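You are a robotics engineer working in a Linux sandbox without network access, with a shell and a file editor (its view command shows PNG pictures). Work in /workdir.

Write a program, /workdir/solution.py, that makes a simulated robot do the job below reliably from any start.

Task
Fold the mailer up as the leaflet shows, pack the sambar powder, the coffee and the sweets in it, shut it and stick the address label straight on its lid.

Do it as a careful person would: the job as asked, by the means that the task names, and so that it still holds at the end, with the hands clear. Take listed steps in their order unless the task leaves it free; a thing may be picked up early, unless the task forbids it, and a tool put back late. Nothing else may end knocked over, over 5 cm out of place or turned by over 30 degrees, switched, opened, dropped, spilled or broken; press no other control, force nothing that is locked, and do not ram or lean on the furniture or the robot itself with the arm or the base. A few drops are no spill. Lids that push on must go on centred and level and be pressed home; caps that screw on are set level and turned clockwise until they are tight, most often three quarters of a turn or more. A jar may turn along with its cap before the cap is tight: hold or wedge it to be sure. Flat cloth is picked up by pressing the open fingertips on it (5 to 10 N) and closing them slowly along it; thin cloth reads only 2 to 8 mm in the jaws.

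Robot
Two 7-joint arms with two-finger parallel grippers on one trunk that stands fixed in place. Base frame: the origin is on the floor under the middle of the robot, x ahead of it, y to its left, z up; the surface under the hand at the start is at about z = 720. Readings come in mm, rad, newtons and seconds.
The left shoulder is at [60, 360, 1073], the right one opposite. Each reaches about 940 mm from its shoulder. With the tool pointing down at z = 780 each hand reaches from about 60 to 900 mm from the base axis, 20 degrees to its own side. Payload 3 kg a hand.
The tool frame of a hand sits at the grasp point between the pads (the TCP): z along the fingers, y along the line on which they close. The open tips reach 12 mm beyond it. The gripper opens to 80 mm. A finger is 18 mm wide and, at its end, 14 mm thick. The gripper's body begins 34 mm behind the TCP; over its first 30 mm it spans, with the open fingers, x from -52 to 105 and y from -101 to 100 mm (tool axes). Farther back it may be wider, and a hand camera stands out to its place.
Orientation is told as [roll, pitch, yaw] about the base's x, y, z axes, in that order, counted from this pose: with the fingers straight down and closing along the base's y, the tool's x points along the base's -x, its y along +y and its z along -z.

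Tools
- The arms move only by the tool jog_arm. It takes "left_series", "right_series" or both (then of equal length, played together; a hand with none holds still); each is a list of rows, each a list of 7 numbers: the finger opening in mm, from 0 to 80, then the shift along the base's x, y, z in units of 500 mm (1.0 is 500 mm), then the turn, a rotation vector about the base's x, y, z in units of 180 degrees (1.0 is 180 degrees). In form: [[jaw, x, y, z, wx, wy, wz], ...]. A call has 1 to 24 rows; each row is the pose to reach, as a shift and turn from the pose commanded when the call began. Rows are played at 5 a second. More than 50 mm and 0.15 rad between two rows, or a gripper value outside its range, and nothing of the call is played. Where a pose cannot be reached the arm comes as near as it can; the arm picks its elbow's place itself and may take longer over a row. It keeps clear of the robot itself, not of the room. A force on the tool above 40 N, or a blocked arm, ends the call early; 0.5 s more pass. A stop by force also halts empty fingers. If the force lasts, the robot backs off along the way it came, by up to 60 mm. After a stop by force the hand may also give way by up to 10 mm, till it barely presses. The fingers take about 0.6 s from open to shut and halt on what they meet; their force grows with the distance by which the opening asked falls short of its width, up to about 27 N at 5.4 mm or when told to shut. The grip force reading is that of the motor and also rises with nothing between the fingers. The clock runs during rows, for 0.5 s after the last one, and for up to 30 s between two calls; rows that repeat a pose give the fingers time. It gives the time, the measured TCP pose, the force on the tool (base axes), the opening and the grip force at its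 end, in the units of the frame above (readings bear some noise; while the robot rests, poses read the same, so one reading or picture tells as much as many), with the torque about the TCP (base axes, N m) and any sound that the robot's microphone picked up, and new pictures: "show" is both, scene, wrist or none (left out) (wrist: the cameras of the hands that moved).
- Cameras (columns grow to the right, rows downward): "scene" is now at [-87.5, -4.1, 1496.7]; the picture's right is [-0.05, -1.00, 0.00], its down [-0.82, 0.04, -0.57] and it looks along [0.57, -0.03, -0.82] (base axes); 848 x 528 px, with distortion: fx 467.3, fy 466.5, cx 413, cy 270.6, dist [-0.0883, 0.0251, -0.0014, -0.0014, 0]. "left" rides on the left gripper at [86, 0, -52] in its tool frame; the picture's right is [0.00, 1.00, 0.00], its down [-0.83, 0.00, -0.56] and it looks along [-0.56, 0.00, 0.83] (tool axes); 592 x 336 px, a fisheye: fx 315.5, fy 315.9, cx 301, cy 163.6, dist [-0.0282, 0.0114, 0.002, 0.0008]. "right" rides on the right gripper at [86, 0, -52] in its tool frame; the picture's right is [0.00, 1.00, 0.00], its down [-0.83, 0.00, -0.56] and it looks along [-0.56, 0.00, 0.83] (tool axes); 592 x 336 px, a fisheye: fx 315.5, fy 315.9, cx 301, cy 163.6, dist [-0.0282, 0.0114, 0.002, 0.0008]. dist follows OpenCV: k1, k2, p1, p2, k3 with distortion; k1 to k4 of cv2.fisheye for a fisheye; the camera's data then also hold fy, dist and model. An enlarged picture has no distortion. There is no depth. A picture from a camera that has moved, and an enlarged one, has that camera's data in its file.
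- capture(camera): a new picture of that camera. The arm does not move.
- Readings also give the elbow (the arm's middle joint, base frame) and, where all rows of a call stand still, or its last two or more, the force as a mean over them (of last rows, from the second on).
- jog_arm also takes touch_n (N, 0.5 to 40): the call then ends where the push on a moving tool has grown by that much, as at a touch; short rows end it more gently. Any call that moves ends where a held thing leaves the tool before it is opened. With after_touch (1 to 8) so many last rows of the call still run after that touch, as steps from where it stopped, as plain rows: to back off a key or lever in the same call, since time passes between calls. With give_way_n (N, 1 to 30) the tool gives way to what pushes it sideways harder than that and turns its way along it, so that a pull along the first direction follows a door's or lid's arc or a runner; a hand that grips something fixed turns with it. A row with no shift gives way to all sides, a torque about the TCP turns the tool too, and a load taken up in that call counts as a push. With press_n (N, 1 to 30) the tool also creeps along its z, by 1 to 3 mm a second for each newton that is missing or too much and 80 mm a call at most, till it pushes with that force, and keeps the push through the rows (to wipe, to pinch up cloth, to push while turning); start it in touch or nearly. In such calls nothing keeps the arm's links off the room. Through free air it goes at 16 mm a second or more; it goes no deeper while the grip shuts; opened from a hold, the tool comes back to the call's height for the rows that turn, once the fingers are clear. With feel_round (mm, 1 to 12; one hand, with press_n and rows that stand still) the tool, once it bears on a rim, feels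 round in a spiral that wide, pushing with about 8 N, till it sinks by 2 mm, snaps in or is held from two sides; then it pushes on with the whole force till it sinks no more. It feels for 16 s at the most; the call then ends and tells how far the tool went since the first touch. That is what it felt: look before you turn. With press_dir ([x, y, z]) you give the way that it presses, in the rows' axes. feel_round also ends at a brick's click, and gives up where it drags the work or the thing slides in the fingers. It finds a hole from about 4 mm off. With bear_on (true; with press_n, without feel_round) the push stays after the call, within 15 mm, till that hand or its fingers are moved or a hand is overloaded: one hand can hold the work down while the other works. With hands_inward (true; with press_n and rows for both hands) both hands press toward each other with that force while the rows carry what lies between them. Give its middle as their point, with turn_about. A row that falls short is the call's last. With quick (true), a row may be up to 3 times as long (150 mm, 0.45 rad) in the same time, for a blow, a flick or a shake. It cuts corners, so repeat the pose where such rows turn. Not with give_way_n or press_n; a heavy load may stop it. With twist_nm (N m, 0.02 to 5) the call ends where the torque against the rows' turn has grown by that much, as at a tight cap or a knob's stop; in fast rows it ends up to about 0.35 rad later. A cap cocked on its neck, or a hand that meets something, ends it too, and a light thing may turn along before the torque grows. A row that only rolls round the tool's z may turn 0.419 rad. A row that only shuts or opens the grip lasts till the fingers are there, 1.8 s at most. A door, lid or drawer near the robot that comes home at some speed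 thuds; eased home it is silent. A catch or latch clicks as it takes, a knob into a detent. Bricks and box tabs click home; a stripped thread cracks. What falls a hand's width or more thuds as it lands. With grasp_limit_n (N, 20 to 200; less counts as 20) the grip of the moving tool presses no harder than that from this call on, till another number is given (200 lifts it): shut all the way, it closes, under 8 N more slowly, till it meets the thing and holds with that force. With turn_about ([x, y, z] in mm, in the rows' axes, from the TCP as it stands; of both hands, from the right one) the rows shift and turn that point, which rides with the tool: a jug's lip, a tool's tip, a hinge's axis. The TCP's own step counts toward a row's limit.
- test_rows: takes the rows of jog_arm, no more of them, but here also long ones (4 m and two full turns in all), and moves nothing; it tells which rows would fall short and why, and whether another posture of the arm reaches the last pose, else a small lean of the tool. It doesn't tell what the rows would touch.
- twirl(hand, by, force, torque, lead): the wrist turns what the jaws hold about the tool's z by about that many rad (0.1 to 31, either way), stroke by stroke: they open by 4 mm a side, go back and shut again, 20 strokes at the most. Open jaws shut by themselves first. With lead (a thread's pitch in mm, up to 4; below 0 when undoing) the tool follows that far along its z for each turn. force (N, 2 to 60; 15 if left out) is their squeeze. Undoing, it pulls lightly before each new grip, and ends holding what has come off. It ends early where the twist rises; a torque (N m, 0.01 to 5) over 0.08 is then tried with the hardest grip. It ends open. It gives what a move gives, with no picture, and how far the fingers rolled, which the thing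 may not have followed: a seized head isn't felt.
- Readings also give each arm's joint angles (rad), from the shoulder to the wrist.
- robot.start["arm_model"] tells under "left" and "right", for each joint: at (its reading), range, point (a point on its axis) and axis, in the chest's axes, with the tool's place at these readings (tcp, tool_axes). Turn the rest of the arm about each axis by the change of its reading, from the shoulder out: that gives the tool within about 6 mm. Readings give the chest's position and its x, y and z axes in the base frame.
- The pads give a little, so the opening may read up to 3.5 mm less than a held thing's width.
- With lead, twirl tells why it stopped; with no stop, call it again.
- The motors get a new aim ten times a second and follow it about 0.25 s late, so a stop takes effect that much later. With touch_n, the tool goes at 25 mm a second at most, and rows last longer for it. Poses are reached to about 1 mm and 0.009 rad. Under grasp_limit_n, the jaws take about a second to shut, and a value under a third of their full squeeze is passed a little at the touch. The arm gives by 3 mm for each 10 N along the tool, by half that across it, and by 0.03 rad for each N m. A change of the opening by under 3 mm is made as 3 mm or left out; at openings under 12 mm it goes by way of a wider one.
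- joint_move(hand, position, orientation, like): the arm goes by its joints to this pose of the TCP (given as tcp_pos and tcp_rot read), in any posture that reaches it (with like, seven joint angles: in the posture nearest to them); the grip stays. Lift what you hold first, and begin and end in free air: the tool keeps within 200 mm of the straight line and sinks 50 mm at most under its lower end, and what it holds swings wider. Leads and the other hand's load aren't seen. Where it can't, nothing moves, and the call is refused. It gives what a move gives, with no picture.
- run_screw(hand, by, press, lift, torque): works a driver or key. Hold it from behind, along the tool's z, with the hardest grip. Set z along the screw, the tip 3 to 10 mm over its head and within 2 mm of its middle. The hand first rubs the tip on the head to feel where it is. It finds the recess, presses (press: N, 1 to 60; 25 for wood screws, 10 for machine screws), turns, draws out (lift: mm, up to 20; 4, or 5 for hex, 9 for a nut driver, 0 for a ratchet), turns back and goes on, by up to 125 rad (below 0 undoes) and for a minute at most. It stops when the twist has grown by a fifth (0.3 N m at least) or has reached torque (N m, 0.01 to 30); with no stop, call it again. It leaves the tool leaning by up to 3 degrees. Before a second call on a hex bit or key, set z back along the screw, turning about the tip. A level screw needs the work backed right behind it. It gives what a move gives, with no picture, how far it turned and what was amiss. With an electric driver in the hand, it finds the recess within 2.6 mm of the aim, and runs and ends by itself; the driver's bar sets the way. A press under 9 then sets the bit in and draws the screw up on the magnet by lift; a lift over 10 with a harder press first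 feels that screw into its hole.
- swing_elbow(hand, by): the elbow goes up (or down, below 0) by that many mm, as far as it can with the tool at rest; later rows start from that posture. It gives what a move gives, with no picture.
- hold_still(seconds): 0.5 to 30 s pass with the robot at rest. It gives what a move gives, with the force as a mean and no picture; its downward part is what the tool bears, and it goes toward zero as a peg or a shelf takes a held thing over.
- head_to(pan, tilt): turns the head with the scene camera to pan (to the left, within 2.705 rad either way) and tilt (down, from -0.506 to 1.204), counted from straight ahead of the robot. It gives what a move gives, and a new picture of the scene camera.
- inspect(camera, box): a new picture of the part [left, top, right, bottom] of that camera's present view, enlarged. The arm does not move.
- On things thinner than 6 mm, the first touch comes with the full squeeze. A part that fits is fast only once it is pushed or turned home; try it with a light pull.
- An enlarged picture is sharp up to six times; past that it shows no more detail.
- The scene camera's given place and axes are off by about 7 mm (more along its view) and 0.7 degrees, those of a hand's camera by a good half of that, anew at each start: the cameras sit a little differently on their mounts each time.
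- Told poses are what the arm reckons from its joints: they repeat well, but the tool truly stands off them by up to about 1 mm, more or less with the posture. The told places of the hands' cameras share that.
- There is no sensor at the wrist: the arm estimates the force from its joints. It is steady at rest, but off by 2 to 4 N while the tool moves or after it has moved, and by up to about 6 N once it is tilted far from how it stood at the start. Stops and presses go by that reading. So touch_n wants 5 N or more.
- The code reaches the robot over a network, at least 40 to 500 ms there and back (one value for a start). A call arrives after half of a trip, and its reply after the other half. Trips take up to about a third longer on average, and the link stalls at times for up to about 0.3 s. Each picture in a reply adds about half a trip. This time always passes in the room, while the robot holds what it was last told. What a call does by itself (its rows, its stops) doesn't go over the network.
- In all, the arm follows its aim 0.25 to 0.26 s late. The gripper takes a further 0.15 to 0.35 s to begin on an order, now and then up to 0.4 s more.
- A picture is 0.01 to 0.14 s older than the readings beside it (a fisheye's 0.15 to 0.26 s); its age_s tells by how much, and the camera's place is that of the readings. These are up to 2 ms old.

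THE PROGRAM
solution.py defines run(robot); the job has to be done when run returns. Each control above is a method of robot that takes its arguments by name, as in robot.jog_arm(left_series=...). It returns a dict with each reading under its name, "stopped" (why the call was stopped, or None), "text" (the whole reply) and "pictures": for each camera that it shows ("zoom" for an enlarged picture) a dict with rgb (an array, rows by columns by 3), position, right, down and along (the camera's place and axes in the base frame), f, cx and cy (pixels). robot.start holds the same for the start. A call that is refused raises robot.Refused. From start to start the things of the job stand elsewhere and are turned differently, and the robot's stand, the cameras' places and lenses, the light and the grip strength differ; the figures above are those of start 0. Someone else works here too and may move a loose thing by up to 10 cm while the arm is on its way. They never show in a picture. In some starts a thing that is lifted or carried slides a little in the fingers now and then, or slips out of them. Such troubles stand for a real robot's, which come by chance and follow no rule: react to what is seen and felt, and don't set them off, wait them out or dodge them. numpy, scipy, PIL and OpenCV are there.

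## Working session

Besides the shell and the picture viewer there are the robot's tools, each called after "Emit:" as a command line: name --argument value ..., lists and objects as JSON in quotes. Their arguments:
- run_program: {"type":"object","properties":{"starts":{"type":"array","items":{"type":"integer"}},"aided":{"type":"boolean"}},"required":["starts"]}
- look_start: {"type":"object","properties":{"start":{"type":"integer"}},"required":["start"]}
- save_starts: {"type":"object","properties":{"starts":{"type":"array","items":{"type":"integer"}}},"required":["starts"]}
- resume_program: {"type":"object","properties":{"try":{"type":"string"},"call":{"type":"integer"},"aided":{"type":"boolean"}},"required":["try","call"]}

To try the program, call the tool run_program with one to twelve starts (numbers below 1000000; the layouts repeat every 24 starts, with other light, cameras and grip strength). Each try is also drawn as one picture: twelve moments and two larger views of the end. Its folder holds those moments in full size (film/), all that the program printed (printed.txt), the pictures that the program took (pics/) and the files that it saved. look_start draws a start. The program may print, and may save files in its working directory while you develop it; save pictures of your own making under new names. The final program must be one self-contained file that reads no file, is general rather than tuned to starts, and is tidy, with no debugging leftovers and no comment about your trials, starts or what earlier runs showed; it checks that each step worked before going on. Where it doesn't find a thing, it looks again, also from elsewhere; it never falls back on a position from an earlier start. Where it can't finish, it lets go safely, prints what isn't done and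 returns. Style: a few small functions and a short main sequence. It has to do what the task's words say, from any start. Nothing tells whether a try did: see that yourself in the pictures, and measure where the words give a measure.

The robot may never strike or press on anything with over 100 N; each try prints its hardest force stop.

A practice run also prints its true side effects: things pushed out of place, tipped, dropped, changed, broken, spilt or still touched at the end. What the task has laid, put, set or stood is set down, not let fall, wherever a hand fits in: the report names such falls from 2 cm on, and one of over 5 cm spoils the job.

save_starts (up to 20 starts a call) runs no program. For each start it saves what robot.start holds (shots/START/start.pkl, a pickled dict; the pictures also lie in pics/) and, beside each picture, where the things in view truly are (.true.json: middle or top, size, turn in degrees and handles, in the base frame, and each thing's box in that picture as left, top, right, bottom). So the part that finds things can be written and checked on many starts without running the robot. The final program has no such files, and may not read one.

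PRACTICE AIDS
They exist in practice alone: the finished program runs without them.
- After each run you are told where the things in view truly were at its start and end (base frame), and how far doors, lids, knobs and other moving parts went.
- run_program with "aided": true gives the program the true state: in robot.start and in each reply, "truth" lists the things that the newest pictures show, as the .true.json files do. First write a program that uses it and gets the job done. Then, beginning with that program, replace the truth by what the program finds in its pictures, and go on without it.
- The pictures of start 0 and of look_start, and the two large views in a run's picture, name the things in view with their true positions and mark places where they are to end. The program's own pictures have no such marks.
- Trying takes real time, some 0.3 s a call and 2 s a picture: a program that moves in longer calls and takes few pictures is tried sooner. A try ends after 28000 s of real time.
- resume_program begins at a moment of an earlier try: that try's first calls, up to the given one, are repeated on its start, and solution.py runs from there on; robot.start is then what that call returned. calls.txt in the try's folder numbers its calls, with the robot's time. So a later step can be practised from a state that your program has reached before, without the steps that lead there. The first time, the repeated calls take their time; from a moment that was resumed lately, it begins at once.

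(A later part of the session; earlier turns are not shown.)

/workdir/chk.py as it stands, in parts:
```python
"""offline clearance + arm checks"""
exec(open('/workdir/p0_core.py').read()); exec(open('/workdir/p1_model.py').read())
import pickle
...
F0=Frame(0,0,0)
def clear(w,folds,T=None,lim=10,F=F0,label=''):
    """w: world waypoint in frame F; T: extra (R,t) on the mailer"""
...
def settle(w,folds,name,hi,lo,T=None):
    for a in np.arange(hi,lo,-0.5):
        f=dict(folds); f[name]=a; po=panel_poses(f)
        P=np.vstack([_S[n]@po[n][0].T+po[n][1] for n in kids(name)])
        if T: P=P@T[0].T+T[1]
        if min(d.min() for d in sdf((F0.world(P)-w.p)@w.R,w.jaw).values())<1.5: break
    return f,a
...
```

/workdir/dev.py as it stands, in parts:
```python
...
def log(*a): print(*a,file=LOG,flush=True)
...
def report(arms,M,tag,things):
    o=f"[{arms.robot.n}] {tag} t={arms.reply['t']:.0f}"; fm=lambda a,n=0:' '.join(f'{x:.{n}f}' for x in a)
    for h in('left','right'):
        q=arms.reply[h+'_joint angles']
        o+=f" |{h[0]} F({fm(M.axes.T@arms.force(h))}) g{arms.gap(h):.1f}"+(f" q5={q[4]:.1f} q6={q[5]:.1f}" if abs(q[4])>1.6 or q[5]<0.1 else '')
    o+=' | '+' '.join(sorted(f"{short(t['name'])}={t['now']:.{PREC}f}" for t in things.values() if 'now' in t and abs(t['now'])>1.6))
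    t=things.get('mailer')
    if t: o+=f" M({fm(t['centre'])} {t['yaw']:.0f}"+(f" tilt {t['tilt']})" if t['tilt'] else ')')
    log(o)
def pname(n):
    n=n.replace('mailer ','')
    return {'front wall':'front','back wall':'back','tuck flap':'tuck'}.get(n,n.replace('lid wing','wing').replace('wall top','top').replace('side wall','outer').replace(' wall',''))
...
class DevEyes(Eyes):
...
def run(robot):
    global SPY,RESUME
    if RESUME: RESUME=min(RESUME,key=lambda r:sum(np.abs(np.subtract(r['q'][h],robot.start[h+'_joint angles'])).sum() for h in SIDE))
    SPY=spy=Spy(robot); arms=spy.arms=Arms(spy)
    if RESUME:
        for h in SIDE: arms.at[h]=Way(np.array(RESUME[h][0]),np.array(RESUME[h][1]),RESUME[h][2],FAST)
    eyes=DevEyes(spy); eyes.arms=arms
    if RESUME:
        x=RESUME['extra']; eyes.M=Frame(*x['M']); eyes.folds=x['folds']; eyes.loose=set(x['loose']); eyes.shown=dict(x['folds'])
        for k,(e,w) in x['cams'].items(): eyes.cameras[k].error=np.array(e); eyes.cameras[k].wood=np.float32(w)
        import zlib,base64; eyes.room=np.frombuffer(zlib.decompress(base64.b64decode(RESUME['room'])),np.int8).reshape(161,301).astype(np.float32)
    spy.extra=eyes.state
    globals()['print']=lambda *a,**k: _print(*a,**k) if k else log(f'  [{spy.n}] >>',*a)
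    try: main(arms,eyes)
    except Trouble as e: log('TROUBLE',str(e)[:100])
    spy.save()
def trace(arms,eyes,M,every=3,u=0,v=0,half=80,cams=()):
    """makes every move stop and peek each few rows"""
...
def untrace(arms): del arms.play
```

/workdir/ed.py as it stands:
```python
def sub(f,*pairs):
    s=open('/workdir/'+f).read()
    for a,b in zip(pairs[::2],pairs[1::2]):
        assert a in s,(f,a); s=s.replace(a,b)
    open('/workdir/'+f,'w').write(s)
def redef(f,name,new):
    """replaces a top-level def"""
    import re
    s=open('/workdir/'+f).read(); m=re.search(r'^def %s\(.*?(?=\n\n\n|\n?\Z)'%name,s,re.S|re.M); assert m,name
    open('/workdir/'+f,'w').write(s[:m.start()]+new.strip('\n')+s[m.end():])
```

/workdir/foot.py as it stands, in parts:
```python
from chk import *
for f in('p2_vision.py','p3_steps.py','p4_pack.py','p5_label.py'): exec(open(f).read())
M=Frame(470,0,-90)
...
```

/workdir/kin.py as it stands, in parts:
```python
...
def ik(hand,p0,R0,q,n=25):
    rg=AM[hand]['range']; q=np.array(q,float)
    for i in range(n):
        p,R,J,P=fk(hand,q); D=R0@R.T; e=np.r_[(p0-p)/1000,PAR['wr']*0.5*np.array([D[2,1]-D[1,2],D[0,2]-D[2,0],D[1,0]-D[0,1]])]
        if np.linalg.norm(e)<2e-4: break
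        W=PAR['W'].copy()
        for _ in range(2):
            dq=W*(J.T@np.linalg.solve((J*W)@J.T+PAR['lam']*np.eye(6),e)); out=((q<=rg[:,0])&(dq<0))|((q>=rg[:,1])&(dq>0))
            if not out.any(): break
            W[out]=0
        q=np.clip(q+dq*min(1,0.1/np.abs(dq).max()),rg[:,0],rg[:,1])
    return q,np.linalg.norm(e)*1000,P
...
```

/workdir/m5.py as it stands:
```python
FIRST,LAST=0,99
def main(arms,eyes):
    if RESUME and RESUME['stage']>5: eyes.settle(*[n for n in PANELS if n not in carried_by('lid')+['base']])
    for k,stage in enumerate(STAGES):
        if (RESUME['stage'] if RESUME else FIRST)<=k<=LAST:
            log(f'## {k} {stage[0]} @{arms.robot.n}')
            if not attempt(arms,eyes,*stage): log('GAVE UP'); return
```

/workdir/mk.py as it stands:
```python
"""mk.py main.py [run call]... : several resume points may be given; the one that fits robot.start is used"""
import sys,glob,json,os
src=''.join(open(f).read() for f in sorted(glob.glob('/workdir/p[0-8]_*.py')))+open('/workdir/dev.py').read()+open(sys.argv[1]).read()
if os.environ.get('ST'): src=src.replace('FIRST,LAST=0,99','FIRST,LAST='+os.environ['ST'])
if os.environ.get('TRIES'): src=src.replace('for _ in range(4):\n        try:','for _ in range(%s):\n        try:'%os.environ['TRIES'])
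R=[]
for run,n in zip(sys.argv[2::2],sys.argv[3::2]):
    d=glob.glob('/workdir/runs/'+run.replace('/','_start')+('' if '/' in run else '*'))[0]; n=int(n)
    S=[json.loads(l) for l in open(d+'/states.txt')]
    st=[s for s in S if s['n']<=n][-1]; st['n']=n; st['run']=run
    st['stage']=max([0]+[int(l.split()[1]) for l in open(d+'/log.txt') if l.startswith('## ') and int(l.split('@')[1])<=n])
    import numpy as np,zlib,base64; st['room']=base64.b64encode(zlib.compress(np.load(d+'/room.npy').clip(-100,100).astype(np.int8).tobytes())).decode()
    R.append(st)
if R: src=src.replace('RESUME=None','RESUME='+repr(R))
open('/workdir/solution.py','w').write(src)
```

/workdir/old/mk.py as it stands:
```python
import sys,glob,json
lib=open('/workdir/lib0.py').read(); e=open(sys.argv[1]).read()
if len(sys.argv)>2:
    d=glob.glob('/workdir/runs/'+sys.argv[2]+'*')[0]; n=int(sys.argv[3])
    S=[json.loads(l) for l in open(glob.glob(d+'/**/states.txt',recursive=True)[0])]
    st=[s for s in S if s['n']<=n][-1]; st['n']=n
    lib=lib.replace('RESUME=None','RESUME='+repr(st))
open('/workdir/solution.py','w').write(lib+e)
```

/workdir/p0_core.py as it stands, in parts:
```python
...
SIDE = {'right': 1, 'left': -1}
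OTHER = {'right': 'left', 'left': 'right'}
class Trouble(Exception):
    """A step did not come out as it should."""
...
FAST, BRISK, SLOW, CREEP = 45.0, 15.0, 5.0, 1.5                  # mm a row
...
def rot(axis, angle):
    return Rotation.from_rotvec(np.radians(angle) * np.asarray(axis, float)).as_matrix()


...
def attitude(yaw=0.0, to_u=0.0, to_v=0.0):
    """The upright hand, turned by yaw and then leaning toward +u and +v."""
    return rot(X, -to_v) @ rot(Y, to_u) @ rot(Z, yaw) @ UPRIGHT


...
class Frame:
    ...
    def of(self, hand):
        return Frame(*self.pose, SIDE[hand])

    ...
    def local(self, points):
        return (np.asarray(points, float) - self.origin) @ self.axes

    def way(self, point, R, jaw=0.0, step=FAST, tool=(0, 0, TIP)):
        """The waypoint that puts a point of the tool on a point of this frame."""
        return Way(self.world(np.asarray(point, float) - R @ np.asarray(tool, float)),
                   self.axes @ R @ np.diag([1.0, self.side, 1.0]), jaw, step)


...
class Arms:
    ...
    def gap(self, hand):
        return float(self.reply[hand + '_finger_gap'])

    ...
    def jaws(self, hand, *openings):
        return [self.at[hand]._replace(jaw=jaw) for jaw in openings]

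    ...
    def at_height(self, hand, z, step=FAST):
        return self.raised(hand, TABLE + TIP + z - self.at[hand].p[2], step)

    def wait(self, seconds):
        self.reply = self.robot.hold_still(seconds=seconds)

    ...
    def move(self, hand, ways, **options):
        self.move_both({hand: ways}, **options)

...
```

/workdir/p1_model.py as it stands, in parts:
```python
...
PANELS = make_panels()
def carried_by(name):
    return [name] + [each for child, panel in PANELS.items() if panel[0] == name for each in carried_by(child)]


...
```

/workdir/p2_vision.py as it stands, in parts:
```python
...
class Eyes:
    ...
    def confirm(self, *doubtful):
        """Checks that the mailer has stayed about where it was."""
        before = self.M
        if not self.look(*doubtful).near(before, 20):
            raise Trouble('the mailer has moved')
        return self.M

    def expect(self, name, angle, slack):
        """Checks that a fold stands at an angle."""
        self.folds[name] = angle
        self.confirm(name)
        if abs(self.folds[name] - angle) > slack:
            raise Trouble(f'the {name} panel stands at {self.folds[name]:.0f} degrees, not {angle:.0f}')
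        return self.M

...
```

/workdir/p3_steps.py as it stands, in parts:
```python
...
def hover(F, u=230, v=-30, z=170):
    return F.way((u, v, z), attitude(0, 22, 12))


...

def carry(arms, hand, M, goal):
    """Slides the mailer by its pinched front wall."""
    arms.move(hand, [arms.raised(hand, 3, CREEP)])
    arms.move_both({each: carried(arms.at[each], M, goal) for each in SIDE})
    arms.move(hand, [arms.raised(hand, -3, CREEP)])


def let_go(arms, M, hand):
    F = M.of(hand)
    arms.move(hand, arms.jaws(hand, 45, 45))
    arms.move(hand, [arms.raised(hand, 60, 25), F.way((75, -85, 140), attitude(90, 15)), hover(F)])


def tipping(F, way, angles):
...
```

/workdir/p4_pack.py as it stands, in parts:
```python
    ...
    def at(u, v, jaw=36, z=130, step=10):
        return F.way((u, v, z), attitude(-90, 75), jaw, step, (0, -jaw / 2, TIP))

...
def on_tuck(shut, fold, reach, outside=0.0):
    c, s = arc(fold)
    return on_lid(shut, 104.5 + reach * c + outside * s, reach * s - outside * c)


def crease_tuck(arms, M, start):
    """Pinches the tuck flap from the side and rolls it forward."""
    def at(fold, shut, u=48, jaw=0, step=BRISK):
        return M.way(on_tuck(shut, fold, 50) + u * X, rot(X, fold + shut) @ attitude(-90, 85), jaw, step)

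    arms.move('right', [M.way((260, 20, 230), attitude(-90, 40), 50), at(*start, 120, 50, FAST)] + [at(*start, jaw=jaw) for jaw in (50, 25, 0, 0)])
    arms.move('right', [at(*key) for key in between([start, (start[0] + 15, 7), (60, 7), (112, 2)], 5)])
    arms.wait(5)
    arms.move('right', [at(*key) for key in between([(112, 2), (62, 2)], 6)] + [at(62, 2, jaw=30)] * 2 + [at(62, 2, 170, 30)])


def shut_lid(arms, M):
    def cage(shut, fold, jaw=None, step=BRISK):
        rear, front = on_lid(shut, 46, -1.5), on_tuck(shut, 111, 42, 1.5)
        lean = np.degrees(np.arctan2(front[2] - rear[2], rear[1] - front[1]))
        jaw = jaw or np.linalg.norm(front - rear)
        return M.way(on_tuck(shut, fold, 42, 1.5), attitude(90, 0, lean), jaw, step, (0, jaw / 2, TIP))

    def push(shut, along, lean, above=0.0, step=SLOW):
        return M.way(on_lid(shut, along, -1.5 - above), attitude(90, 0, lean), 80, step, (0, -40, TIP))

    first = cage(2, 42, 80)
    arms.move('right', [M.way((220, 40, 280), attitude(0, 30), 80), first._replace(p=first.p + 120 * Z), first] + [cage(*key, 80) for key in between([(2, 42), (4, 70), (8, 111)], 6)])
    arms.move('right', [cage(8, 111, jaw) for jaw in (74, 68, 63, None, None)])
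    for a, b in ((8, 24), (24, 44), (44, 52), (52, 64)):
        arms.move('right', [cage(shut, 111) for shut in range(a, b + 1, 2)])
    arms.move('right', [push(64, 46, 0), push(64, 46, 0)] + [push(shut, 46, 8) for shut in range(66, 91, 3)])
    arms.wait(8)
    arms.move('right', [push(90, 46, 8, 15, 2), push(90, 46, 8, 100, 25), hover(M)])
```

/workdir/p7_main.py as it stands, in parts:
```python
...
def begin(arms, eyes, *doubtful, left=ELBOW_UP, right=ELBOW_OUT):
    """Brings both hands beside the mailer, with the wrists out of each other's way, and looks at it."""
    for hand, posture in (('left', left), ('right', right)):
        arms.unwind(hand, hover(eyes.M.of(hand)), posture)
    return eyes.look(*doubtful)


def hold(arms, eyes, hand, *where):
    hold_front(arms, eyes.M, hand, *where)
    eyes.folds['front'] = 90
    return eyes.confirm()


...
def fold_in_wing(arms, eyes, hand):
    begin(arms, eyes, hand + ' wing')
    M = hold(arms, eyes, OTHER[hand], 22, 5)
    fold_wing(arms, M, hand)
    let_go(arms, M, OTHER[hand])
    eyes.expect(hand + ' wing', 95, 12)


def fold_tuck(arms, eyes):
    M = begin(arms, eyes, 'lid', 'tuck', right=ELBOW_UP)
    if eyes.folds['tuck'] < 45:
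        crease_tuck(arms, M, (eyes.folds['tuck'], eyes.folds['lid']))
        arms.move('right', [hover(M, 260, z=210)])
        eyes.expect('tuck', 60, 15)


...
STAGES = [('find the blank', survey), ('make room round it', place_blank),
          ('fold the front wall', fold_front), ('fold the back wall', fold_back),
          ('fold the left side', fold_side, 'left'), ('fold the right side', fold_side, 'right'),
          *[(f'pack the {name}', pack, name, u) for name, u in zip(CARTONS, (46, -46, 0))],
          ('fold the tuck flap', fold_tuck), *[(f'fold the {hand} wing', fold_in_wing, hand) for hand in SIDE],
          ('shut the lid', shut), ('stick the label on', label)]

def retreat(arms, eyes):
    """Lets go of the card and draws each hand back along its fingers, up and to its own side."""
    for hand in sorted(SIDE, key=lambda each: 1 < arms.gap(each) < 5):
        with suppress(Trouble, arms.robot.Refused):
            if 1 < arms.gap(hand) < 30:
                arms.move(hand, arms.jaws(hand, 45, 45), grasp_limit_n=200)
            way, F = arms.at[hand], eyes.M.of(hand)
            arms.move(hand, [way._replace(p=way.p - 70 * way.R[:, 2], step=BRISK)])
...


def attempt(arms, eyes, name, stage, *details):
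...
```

```bash
cd /workdir && export OMP_NUM_THREADS=1 && python3 - <<'E' 2>&1 | tail -22
from ed import *
sub('p4_pack.py','u=48, jaw=0','u=55, jaw=0','attitude(-90, 85)','attitude(-90, 82)','(112, 2)','(110, 2)')
sub('p0_core.py','    def wait(','''    def drawn_back(self, hand, by, step=FAST):
        return self.at[hand]._replace(p=self.at[hand].p - by * self.at[hand].R[:, 2], step=step)

    def wait(''')
redef('p3_steps.py','hold_front','''
def pinch(arms, hand, way, thickness):
    """Shuts the jaws on a wall and bears on it a little."""
    arms.move(hand, [way._replace(jaw=jaw) for jaw in (30, 15, 0, 0)] + [way._replace(p=way.p - 3 * Z, step=CREEP)])
    if abs(arms.gap(hand) - thickness) > 2.5:
        raise Trouble('the wall is not in the jaws')


def hold_front(arms, M, hand, u=62, lean=15):
    F, R = M.of(hand), attitude(90, lean)
    arms.move(hand, [F.way((u + lean, -85, 140), R, 50), F.way((u + lean, -60, 85), R, 50, 25), F.way((u, -57, 39), R, 50, BRISK)])
    pinch(arms, hand, F.way((u, -54.5, 39), R), 3.5)


def hold_side(arms, M, hand):
    F, R = M.of(hand), attitude(0, 0, -15)
    arms.move(hand, [F.way((180, -65, 140), R, 45), F.way((89.5, -50, 100), R, 45, 25), F.way((89.5, -34, 42), R, 45, BRISK)])
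    pinch(arms, hand, F.way((89.5, -34, 42), R), 10)
''')
redef('p3_steps.py','let_go','''
def let_go(arms, M, hand):
    arms.move(hand, arms.jaws(hand, 45, 45))
    up = arms.drawn_back(hand, 60, 25)
    arms.move(hand, [up, up._replace(p=up.p + M.axes @ (0, -30, 40)), hover(M.of(hand))])
''')
sub('p7_main.py','''    begin(arms, eyes, hand + ' wing')
    M = hold(arms, eyes, OTHER[hand], 22, 5)
''','''    hold_side(arms, begin(arms, eyes, hand + ' wing', left=ELBOW_ASIDE), OTHER[hand])
    M = eyes.confirm()
''','''            way, F = arms.at[hand], eyes.M.of(hand)
            arms.move(hand, [way._replace(p=way.p - 70 * way.R[:, 2], step=BRISK)])
            arms.move(hand, [arms.at_height(hand, 280), hover(F, z=280), hover(F)])''','''            arms.move(hand, [arms.drawn_back(hand, 70, BRISK)])
            arms.move(hand, [arms.at_height(hand, 280), hover(eyes.M.of(hand), z=280)])''')
sub('kin.py',"        for i in range(n):\n            for h in H:","        if f.f_code.co_name.startswith('hold_'): s.held=10 if 'side' in f.f_code.co_name else 2.7\n        for i in range(n):\n            for h in H:")
E
cat fake.py; python3 - <<'E' 2>&1 | tail -22
from chk import *
exec(open('p3_steps.py').read())
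f={n:90 for n in PANELS if n not in('base','lid','tuck')}
g={**f,'lid':3,'tuck':60,'right wing':94}; R=attitude(0,0,-15)
W=[hover(F0),F0.way((180,-65,140),R,45),F0.way((89.5,-50,100),R,45),F0.way((89.5,-34,39),R,45),F0.way((89.5,-80,137),R,45),F0.way((160,-55,153),attitude(0,11,-2),25)]
for w in W: clear(w,g,lim=15)
clear(W[-1],{**g,'right wing':0},lim=15)
E
python3 k2.py 6 12 2>&1 | tail -5; python3 k6.py 9 10 11 2>&1 | tail -19
```

```text
"""dry run of the stages with perfect eyes: checks row limits, sums time"""
from vis import *
import pickle
class R:
    class Refused(Exception): pass
    def __init__(s):
        s.start=pickle.load(open('/workdir/shots/5/start.pkl','rb')); s.r=dict(s.start); s.r['text']='click'; s.t=0; s.held=2.7; s.n=0
    def out(s): s.r=dict(s.r); s.r['t']=s.t; s.n+=1; return s.r
    def jog_arm(s,**kw):
        n=0
        if 'grasp_limit_n' in kw: s.held=43.5 if kw['grasp_limit_n']==20 else 2.7
        for h in('left','right'):
            if h+'_series' in kw:
                A=np.array([[0]*7]+kw[h+'_series']); n=len(A)-1; assert n<=24
                assert np.linalg.norm(np.diff(A[:,1:4],axis=0),axis=1).max()*500<=50
                Q=Rotation.from_rotvec(A[:,4:]*np.pi); assert (Q[1:]*Q[:-1].inv()).magnitude().max()<=0.15
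                s.r[h+'_finger_gap']=max(s.held,A[-1,0])
        s.t+=n*0.2+0.7; return s.out()
    def hold_still(s,seconds): s.t+=seconds; return s.out()
    def capture(s,**kw): s.t+=0.2; return s.out()
    def inspect(s,**kw): r=s.capture(); r['pictures']['zoom']=r['pictures']['scene']; return r
    joint_move=head_to=swing_elbow=capture
class E(Eyes):
    def look(s,*a): s.robot.t+=3; s.robot.n+=4; return s.M
import vis; vis.find_patch=lambda view,patch,F,*a:(F,0.9)
r=R(); arms=Arms(r); eyes=E(r); eyes.M=Frame(489,-22,-83); eyes.room=np.load('runs/069_start29/room.npy')
for st in STAGES[1:]: print(st[0],attempt(arms,eyes,*st),round(r.t),r.n)
retreat(arms,eyes)
 zmin 171 umax(z<80) 0 | 
 zmin 172 umax(z<80) 0 | 
 zmin 132 umax(z<80) 0 | 
 zmin 71 umax(z<80) 190 | block-Rwing -5, fin-front 1, palm-Router 9, palm-front 10, palm-Rinner 10, palm-Rtop 10, palm-Rfront ear 12, palm-Rwing 12
 zmin 169 umax(z<80) 0 | 
 zmin 179 umax(z<80) 0 | 
 zmin 179 umax(z<80) 0 | 
6 put.l:lid-arm 24:-3.85 25:-3.85 26:-3.85 27:-3.85 28:-3.85 +7 | 7 put.l:lid-arm 24:-3.68 25:-3.68 26:-3.68 27:-3.68 28:-3.68 +7 | 8 put.l:lid-arm 24:-3.99 25:-3.99 26:-3.99 27:-3.98 28:-3.99 +7 | 8 seek.l:near 31:2.99 | 10 hold_side.l:q3 27:2.84 35:2.78 | 10 pinch.l:q3 27:2.84 31:2.77 32:2.77 35:2.79 | 10 let_go.l:q3 27:2.84 31:2.77 32:2.77 35:2.79 | 11 hold_side.r:dq 24:0.544 25:0.551 28:0.561 | 11 hold_side.r:q3 24:2.82 25:2.82 28:2.82 | 11 pinch.r:q3 24:2.83 25:2.82 28:2.82 30:2.76 33:2.76 | 11 fold_wing.l:wall 24:584 25:587 26:599 28:597 29:599 +1 | 11 let_go.r:q3 24:2.83 25:2.82 28:2.82 30:2.76 33:2.76 | 11 let_go.r:dq 24:1.05 25:1.02 28:0.939 | 99 swing left240 24:8.03 25:7.7 26:9.81 28:4.6 29:9.82 +4 | (-70, -80, -90, -100, -110) (150, 100, 50, 0, -50, -100, -150)
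fold the tuck flap 35/175 fold_tuck.r:nearx12(3.04) crease_tuck.r:nearx12(3.04) unwind.l:nearx11(3.04) unwind.r:nearx11(3.04) crease_tuck.r:ERRx10(19.1) crease_tuck.r:dqx5(0.988)
410 NNNNN..  .NN....  .......  ..NNN..  EEEEEEN
440 NNNN...  .......  .......  .......  EENEENN
470 .......  .......  .......  .......  EE.NNN.
500 .......  .......  .......  .......  E......
530 .......  .......  .......  .......  E......
fold the right wing 97/175 hold_side.l:nearx42(3.04) hold_side.l:q3x35(2.86) let_go.l:q3x24(2.86) hold_side.l:ERRx21(42.9) hold_side.l:dqx20(1.5) let_go.l:dqx20(1.62)
410 EEEEW5.  EEEN5..  EEN5...  EEENN..  EEEEEEN
440 EENN55.  EN55...  EEN....  Eddd5d.  EEEEENN
470 EN555..  E55....  Edd....  5555d..  EEENNN.
500 555....  d......  .dd5d..  d55....  EE.....
530 .......  d......  555d...  dd.....  EE.....
fold the left wing 90/175 fold_wing.l:wallx48(684) hold_side.r:nearx29(3.04) fold_wing.l:nearx22(3.04) fold_wing.l:ERRx17(35.7) hold_side.r:ERRx12(20.2) let_go.r:nearx12(3.04)
410 NEEEEEE  .NWWWWE  ...WWEE  ...NEEE  .NNEEEE
440 NNEEEEE  ..d5WWW  ...WWWN  ....NNE  ..NNNEE
470 .NWWWEE  ...WWWW  ....WW.  .....NN  d...NNE
500 ..WWWEE  ...WWWW  ....555  .......  ......N
530 ...WWEE  ...WWW.  .......  ......d  .......
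```

```bash
cd /workdir && export OMP_NUM_THREADS=1 && python3 - <<'E' 2>&1 | tail -22
from ed import *
import re
s=open('p3_steps.py').read()
s=s[:s.index('def pinch')]+'''def hold_front(arms, M, hand, u=62, lean=15):
    """Pinches the front wall upright and bears on it a little."""
    F, R = M.of(hand), attitude(90, lean)
    arms.move(hand, [F.way((u + lean, -85, 140), R, 50), F.way((u + lean, -60, 85), R, 50, 25), F.way((u, -57, 39), R, 50, BRISK)]
              + [F.way((u, -54.5, 39), R, jaw) for jaw in (30, 15, 0, 0)] + [F.way((u, -54.5, 36), R, 0, CREEP)])
    if not 1.5 < arms.gap(hand) < 5:
        raise Trouble('the front wall is not in the jaws')


'''+s[s.index('def carry'):]
open('p3_steps.py','w').write(s)
sub('p7_main.py','''    hold_side(arms, begin(arms, eyes, hand + ' wing', left=ELBOW_ASIDE), OTHER[hand])
    M = eyes.confirm()
''','''    begin(arms, eyes, hand + ' wing')
    M = hold(arms, eyes, OTHER[hand], 22, 5)
''','''          ('fold the tuck flap', fold_tuck), *[(f'fold the {hand} wing', fold_in_wing, hand) for hand in SIDE],
          ('shut''','''          *[(f'fold the {hand} wing', fold_in_wing, hand) for hand in SIDE],
          ('fold the tuck flap', fold_tuck), ('shut''',"['tuck'] < 45","['tuck'] < 38","expect('tuck', 60, 15)","expect('tuck', 50, 14)")
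sub('p4_pack.py','(60, 7), (110, 2)','(60, 7), (90, 4)','[(110, 2), (62, 2)], 6)] + [at(62, 2, jaw=30)] * 2 + [at(62, 2, 170, 30)]','[(90, 4), (50, 2)], 6)] + [at(50, 2, jaw=28)] * 2 + [at(50, 2, 140, 28)]','u=55, jaw=0','u=57, jaw=0','arms.wait(5)','arms.wait(8)')
E
python3 - <<'E' 2>&1 | tail -22
from chk import *
exec(open('p4_pack.py').read())
f={n:90 for n in PANELS if n not in('base','lid','tuck')}; f['right wing']=94
for fold,shut,j in((50,2,28),(80,4,3),(85,4,3),(90,4,3)):
    clear(F0.way(on_tuck(shut,fold,50)+57*X,rot(X,fold+shut)@attitude(-90,82),j),{**f,'lid':shut,'tuck':fold},label=str(fold))
E
cat > m6.py <<'E'
def main(arms,eyes):
    eyes.settle(*[n for n in PANELS if n not in carried_by('lid')+['base']])
    for k in (9,10,11,12,13):
        log(f'## {k} {STAGES[k][0]} @{arms.robot.n}')
        if k==12:
            M=begin(arms,eyes,'lid','tuck'); trace(arms,eyes,M,6,0,30,80,('left',)); shut_lid(arms,M); untrace(arms); eyes.folds['tuck']=90; eyes.expect('lid',90,5)
        elif not attempt(arms,eyes,*STAGES[k]): return
E
python3 - <<'E'
from ed import *
sub('dev.py',"if 'now' in t and abs(t['now'])>1.6))","if 'now' in t and abs(t['now'])>1.6 and pname(t['name']) in EYES.loose))","    eyes=DevEyes(spy); eyes.arms=arms","    eyes=globals()['EYES']=DevEyes(spy); eyes.arms=arms",
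"        q=arms.reply[h+'_joint angles']\n        o+=f\" |","        q=arms.reply[h+'_joint angles']\n        if abs(M.local(arms.at[h].p)[0])<215: o+=f\" |")
E
TRIES=2 python3 mk.py m6.py 071/26 377
```

```text
50 zmin 113 umax(z<80) 0 | 
80 zmin 77 umax(z<80) 173 | fout-tuck -0, fin-tuck 0, fout-Rwing 6
85 zmin 74 umax(z<80) 173 | fout-tuck -0, fin-tuck 0, fout-Rwing 2, palm-Rtop 7, palm-Router 7
90 zmin 67 umax(z<80) 173 | fout-Rwing -2, fin-tuck -0, fout-tuck 0, palm-Rtop 6, palm-Router 6, palm-Rfront ear 9
```

```bash
cd /workdir && wc -l p*.py m5.py m6.py dev.py mk.py
```

```text
  196 p0_core.py
   80 p1_model.py
  218 p2_vision.py
  216 p3_steps.py
   92 p4_pack.py
   40 p5_label.py
   60 p6_plan.py
  184 p7_main.py
    7 m5.py
    7 m6.py
  111 dev.py
   15 mk.py
 1226 total
```

```bash
cd /workdir && cat p0_core.py p1_model.py
```

```text
"""Fold a mailer, pack three cartons in it, shut it and stick the address label on its lid.

Lengths are in mm and angles in degrees. The mailer's frame has its origin on the table under the
middle of the base, u to the right, v toward the lid and z up.
"""
import re
from collections import namedtuple
from contextlib import suppress

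import cv2
import numpy as np
from numpy.lib.stride_tricks import sliding_window_view
from scipy import ndimage, optimize
from scipy.spatial.transform import Rotation

TABLE = 720.0
X, Y, Z = np.eye(3)
SIDE = {'right': 1, 'left': -1}
OTHER = {'right': 'left', 'left': 'right'}


class Trouble(Exception):
    """A step did not come out as it should."""


# ---------------------------------------------------------------- poses and motion

DOWN = np.diag([-1.0, 1.0, -1.0])                                # tool axes at zero roll, pitch and yaw
UPRIGHT = np.array([[0.0, -1, 0], [-1, 0, 0], [0, 0, -1]])       # jaws close along u, camera toward -v
TIP, THICK = 12.4, 13.5                                          # a fingertip's reach and thickness
FAST, BRISK, SLOW, CREEP = 45.0, 15.0, 5.0, 1.5                  # mm a row
ELBOW_UP = [0.3, 0.0, 0.0, 2.6, 0.5, 0.6, 0.0]                    # joint angles in rad
ELBOW_ASIDE = [-1.0, 0.26, 1.3, 2.6, -0.1, 0.6, 0.35]
ELBOW_IN = [1.5, 0.8, -1.35, 2.6, 1.6, 1.05, -0.8]
ELBOW_OUT = [-1.3, 0.6, 1.5, 2.5, -0.7, 0.8, 0.6]

Way = namedtuple('Way', 'p R jaw step')


def rot(axis, angle):
    return Rotation.from_rotvec(np.radians(angle) * np.asarray(axis, float)).as_matrix()


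def arc(angle):
    return np.array([np.cos(np.radians(angle)), np.sin(np.radians(angle))])


def attitude(yaw=0.0, to_u=0.0, to_v=0.0):
    """The upright hand, turned by yaw and then leaning toward +u and +v."""
    return rot(X, -to_v) @ rot(Y, to_u) @ rot(Z, yaw) @ UPRIGHT


def foremost(R, way, jaw=0.0):
    """The point of the fingertips, in tool axes, that lies farthest along a direction."""
    corners = np.array([[x, y * (jaw / 2 + THICK), TIP] for x in (-9, 9) for y in (-1, 1)])
    reach = corners @ R.T @ np.asarray(way, float)
    return corners[reach > reach.max() - 0.01].mean(0)


def between(keys, step):
    """Rows of numbers that lead from key row to key row, changing by no more than step."""
    keys = np.array(keys, float)
    rows = [keys[0]]
    for a, b in zip(keys, keys[1:]):
        rows += list(np.linspace(a, b, int(np.ceil(np.abs(b - a).max() / step)) + 1)[1:])
    return rows


class Frame:
    """A level frame on the table. With side -1 it is mirrored, so that one plan serves both hands."""

    def __init__(self, x, y, yaw, side=1):
        self.pose, self.side = np.array([x, y, yaw], float), side
        self.origin = np.array([x, y, TABLE])
        self.axes = rot(Z, yaw) @ np.diag([side, 1.0, 1.0])

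    def of(self, hand):
        return Frame(*self.pose, SIDE[hand])

    def moved(self, u, v, turn=0.0):
        return Frame(*self.world((u, v, 0))[:2], self.pose[2] + turn)

    def near(self, other, within):
        """A degree of turn counts as 2 mm."""
        return np.abs((self.pose - other.pose) * (1, 1, 2)).max() <= within

    def world(self, points):
        return self.origin + np.asarray(points, float) @ self.axes.T

    def local(self, points):
        return (np.asarray(points, float) - self.origin) @ self.axes

    def way(self, point, R, jaw=0.0, step=FAST, tool=(0, 0, TIP)):
        """The waypoint that puts a point of the tool on a point of this frame."""
        return Way(self.world(np.asarray(point, float) - R @ np.asarray(tool, float)),
                   self.axes @ R @ np.diag([1.0, self.side, 1.0]), jaw, step)


HOME = Frame(470, 0, -90)


def swing_twist(hand, way):
    """An orientation as a lean and a twist, the twist counted within the wrist's range."""
    along = way.R[:, 2]
    lean = Rotation.align_vectors([along], [-Z])[0]
    flat = lean.inv().as_matrix() @ way.R @ DOWN
    wrist = way.p - 207 * along
    middle = np.arctan2(wrist[1] + 360 * SIDE[hand], wrist[0] - 60) + SIDE[hand] * np.pi / 4
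    twist = (np.arctan2(flat[1, 0], flat[0, 0]) - middle + np.pi) % (2 * np.pi) - np.pi + middle
    return np.r_[lean.as_rotvec(), twist]


def rows_between(hand, a, b):
    """Poses from waypoint a to b, close enough together for jog_arm."""
    first, last = swing_twist(hand, a), swing_twist(hand, b)
    count = max(1, int(np.ceil(np.linalg.norm(b.p - a.p) / b.step - 1e-6)))
    while True:
        parts = np.linspace(0, 1, count + 1)
        angles = first + np.outer(parts, last - first)
        turns = Rotation.from_rotvec(angles[:, :3]) * Rotation.from_rotvec(np.outer(angles[:, 3], Z))
        if (turns[1:] * turns[:-1].inv()).magnitude().max() < 0.147:
            return [Way(a.p + f * (b.p - a.p), R @ DOWN, a.jaw + f * (b.jaw - a.jaw), b.step)
                    for f, R in zip(parts[1:], turns.as_matrix()[1:])]
        count += 1


class Arms:
    """Plays waypoints and keeps what each hand was last told and what the robot last replied."""

    def __init__(self, robot):
        self.robot, self.reply, self.heard = robot, robot.start, ''
        self.at = {hand: self.measured(hand, self.gap(hand)) for hand in SIDE}

    def gap(self, hand):
        return float(self.reply[hand + '_finger_gap'])

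    def force(self, hand):
        return np.array(self.reply[hand + '_force'], float)

    def measured(self, hand, jaw):
        R = Rotation.from_euler('xyz', self.reply[hand + '_tcp_rot']).as_matrix() @ DOWN
        return Way(np.array(self.reply[hand + '_tcp_pos'], float), R, jaw, FAST)

    def jaws(self, hand, *openings):
        return [self.at[hand]._replace(jaw=jaw) for jaw in openings]

    def raised(self, hand, by, step=FAST):
        return self.at[hand]._replace(p=self.at[hand].p + by * Z, step=step)

    def at_height(self, hand, z, step=FAST):
        return self.raised(hand, TABLE + TIP + z - self.at[hand].p[2], step)

    def drawn_back(self, hand, by, step=FAST):
        return self.at[hand]._replace(p=self.at[hand].p - by * self.at[hand].R[:, 2], step=step)

    def wait(self, seconds):
        self.reply = self.robot.hold_still(seconds=seconds)

    def unwind(self, hand, way, posture):
        """Goes to a waypoint in free air and brings the arm as near to a posture as it can be there."""
        self.move(hand, [way])
        for like in between([self.reply[hand + '_joint angles'], posture], 1.0)[1:]:
            self.reply = self.robot.joint_move(hand=hand, position=way.p.tolist(), like=like.tolist(),
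                                               orientation=Rotation.from_matrix(way.R @ DOWN).as_euler('xyz').tolist())

    def move(self, hand, ways, **options):
        self.move_both({hand: ways}, **options)

    def move_both(self, plans, go_on=True, **options):
        """Moves the hands together. After a first stop they are eased back onto their paths, and the move goes on."""
        rows = {hand: [row for a, b in zip([self.at[hand]] + ways, ways) for row in rows_between(hand, a, b)]
                for hand, ways in plans.items()}
        count, resting = max(map(len, rows.values())), {hand: [way] for hand, way in self.at.items()}
        rows = {hand: r + r[-1:] * (count - len(r)) for hand, r in rows.items()}
        for first in range(0, count, 24):
            played, why = self.play({hand: r[first:first + 24] for hand, r in rows.items()}, options)
            if why and not go_on:
                raise Trouble(why)
            if why:
                rest = {**resting, **{hand: r[min(first + played, count - 1):] for hand, r in rows.items()}}
                return self.move_both({hand: [r[0]._replace(step=3), *r[1:]] for hand, r in rest.items()}, False, **options)

    def play(self, rows, options):
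        """One call of jog_arm. Gives the number of the row at which it ended, and why if it ended early."""
        series = {hand + '_series': [
            [float(np.clip(w.jaw, 0, 80)), *map(float, (w.p - self.at[hand].p) / 500),
             *map(float, Rotation.from_matrix(w.R @ self.at[hand].R.T).as_rotvec() / np.pi)] for w in ways]
            for hand, ways in rows.items()}
        self.reply = self.robot.jog_arm(**series, **options)
        self.heard += self.reply['text']
        why = self.reply['stopped'] or ''.join(re.findall('out of reach.*', self.reply['text']))
        played = int((re.findall(r'row (\d+)', why) or [24])[0])
        self.at.update({hand: ways[:played][-1] for hand, ways in rows.items()})
        if why:
            self.at.update({hand: self.measured(hand, self.at[hand].jaw) for hand in (SIDE if self.reply['stopped'] else rows)})
        return played, why


# ---------------------------------------------------------------- the mailer's shape

def both_halves(outline):
    return outline + [(-u, v) for u, v in reversed(outline)]


def make_panels():
    """For each panel of the flat blank: its parent, a point of its crease, the crease's axis, its outline."""
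    corner = [tuple(np.array([55, 268]) + 23 * arc(a)) for a in (0, 30, 60, 90)]
    ear = [(90, 57), (137, 57), (140, 60), (140, 105), (113, 120.5), (90, 120.5)]
    wing = [(81.3, 125), (101, 130), (121, 143), (142, 168), (142, 200), (81.3, 222)]
    panels = {
        'base': (None, (0, 0), X, both_halves([(93, -54), (93, 54)])),
        'front': ('base', (0, -54), -X, both_halves([(90, -54), (90, -122.5)])),
        'back': ('base', (0, 54), X, both_halves([(90, 54), (90, 122.3)])),
        'lid': ('back', (0, 122.3), X, both_halves([(81.3, 122.3), (81.3, 226.8)])),
        'tuck': ('lid', (0, 226.8), X, both_halves([(78, 226.8)] + corner))}
    for hand, s in SIDE.items():
        for name, parent, outline in (
                ('front ear', 'front', [(u, -v) for u, v in ear]), ('back ear', 'back', ear), ('wing', 'lid', wing),
                ('outer', 'base', [(93, -55.5), (162, -55.5), (162, 55.5), (93, 55.5)]),
                ('top', hand + ' outer', [(162, -51), (169, -51), (169, 51), (162, 51)]),
                ('inner', hand + ' top', [(169, -51), (236.3, -48.3), (236.3, 48.3), (169, 51)])):
            panels[f'{hand} {name}'] = (parent, (s * outline[0][0], 0), -s * Y, [(s * u, v) for u, v in outline])
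    return panels


PANELS = make_panels()


def carried_by(name):
    return [name] + [each for child, panel in PANELS.items() if panel[0] == name for each in carried_by(child)]


def panel_poses(folds):
    """For each panel, the rotation and shift that take it from the flat blank to its folded place."""
    poses = {None: (np.eye(3), np.zeros(3))}
    for name, (parent, point, axis, _) in PANELS.items():
        R, t = poses[parent]
        turn, pivot = rot(axis, folds.get(name, 0.0)), np.r_[point, 1.5]
        poses[name] = (R @ turn, t + R @ (pivot - turn @ pivot))
    return poses


def rims(name):
    """A panel's rims in the flat blank, each as its two ends and the way outward."""
    corners = np.insert(np.array(PANELS[name][3], float), 2, 1.5, 1)
    for a, b in zip(corners, np.roll(corners, -1, 0)):
        out = np.cross(b - a, Z) / np.linalg.norm(b - a)
        yield a, b, out * np.sign(out @ (a - corners.mean(0)))


LIT, INSIDE, OUTSIDE = np.array([[0.55, 0.45], [0.4, -0.25], [0.1, -0.6]])     # card's hue and brightness, from the table's
FACES = {name: np.array([(*Z, 3), (*-Z, 0)] + [(*out, out @ a) for a, _, out in rims(name)]) for name in PANELS}
MARKS = np.array([(number, *point, *np.cross(Z, out)) for number, name in enumerate(PANELS) for a, b, out in rims(name)
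                  for point in np.linspace(a, b, int(np.linalg.norm(b - a) / 6) + 2)[1:-1]])


def placed(M, poses, marks):
    """Where marks on the rims lie in the room, and which way the rims run there."""
    R, t = (np.array(part)[marks[:, 0].astype(int)] for part in zip(*(poses[name] for name in PANELS)))
    return M.world(np.einsum('nij,nj->ni', R, marks[:, 1:4]) + t), np.einsum('nij,nj->ni', R, marks[:, 4:]) @ M.axes.T


def cast(M, poses, eye, targets):
    """Follows rays from the eye: at what share of the way to its target each meets card, and the tone that it sees."""
    eye, rays = M.local(eye), (targets - eye).reshape(-1, 3) @ M.axes
    share, tones = np.full(len(rays), np.inf), np.zeros((len(rays), 2))
    for name, faces in FACES.items():
        normals = faces[:, :3] @ poses[name][0].T
        rates = normals @ rays.T + 1e-9
        meets = (faces[:, 3] + normals @ (poses[name][1] - eye))[:, None] / rates
        entries = np.where(rates < 0, meets, 0)
        hit = entries.max(0) < np.minimum(share, np.where(rates > 0, meets, np.inf).min(0))
        shaded = np.array([INSIDE] + [OUTSIDE] * (len(faces) - 1))
        share[hit] = entries[:, hit].max(0)
        tones[hit] = (shaded + (LIT - shaded) * normals[:, 2:].clip(0))[entries[:, hit].argmax(0)]
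    return share.reshape(targets.shape[:-1]), tones.reshape(*targets.shape[:-1], 2)
```

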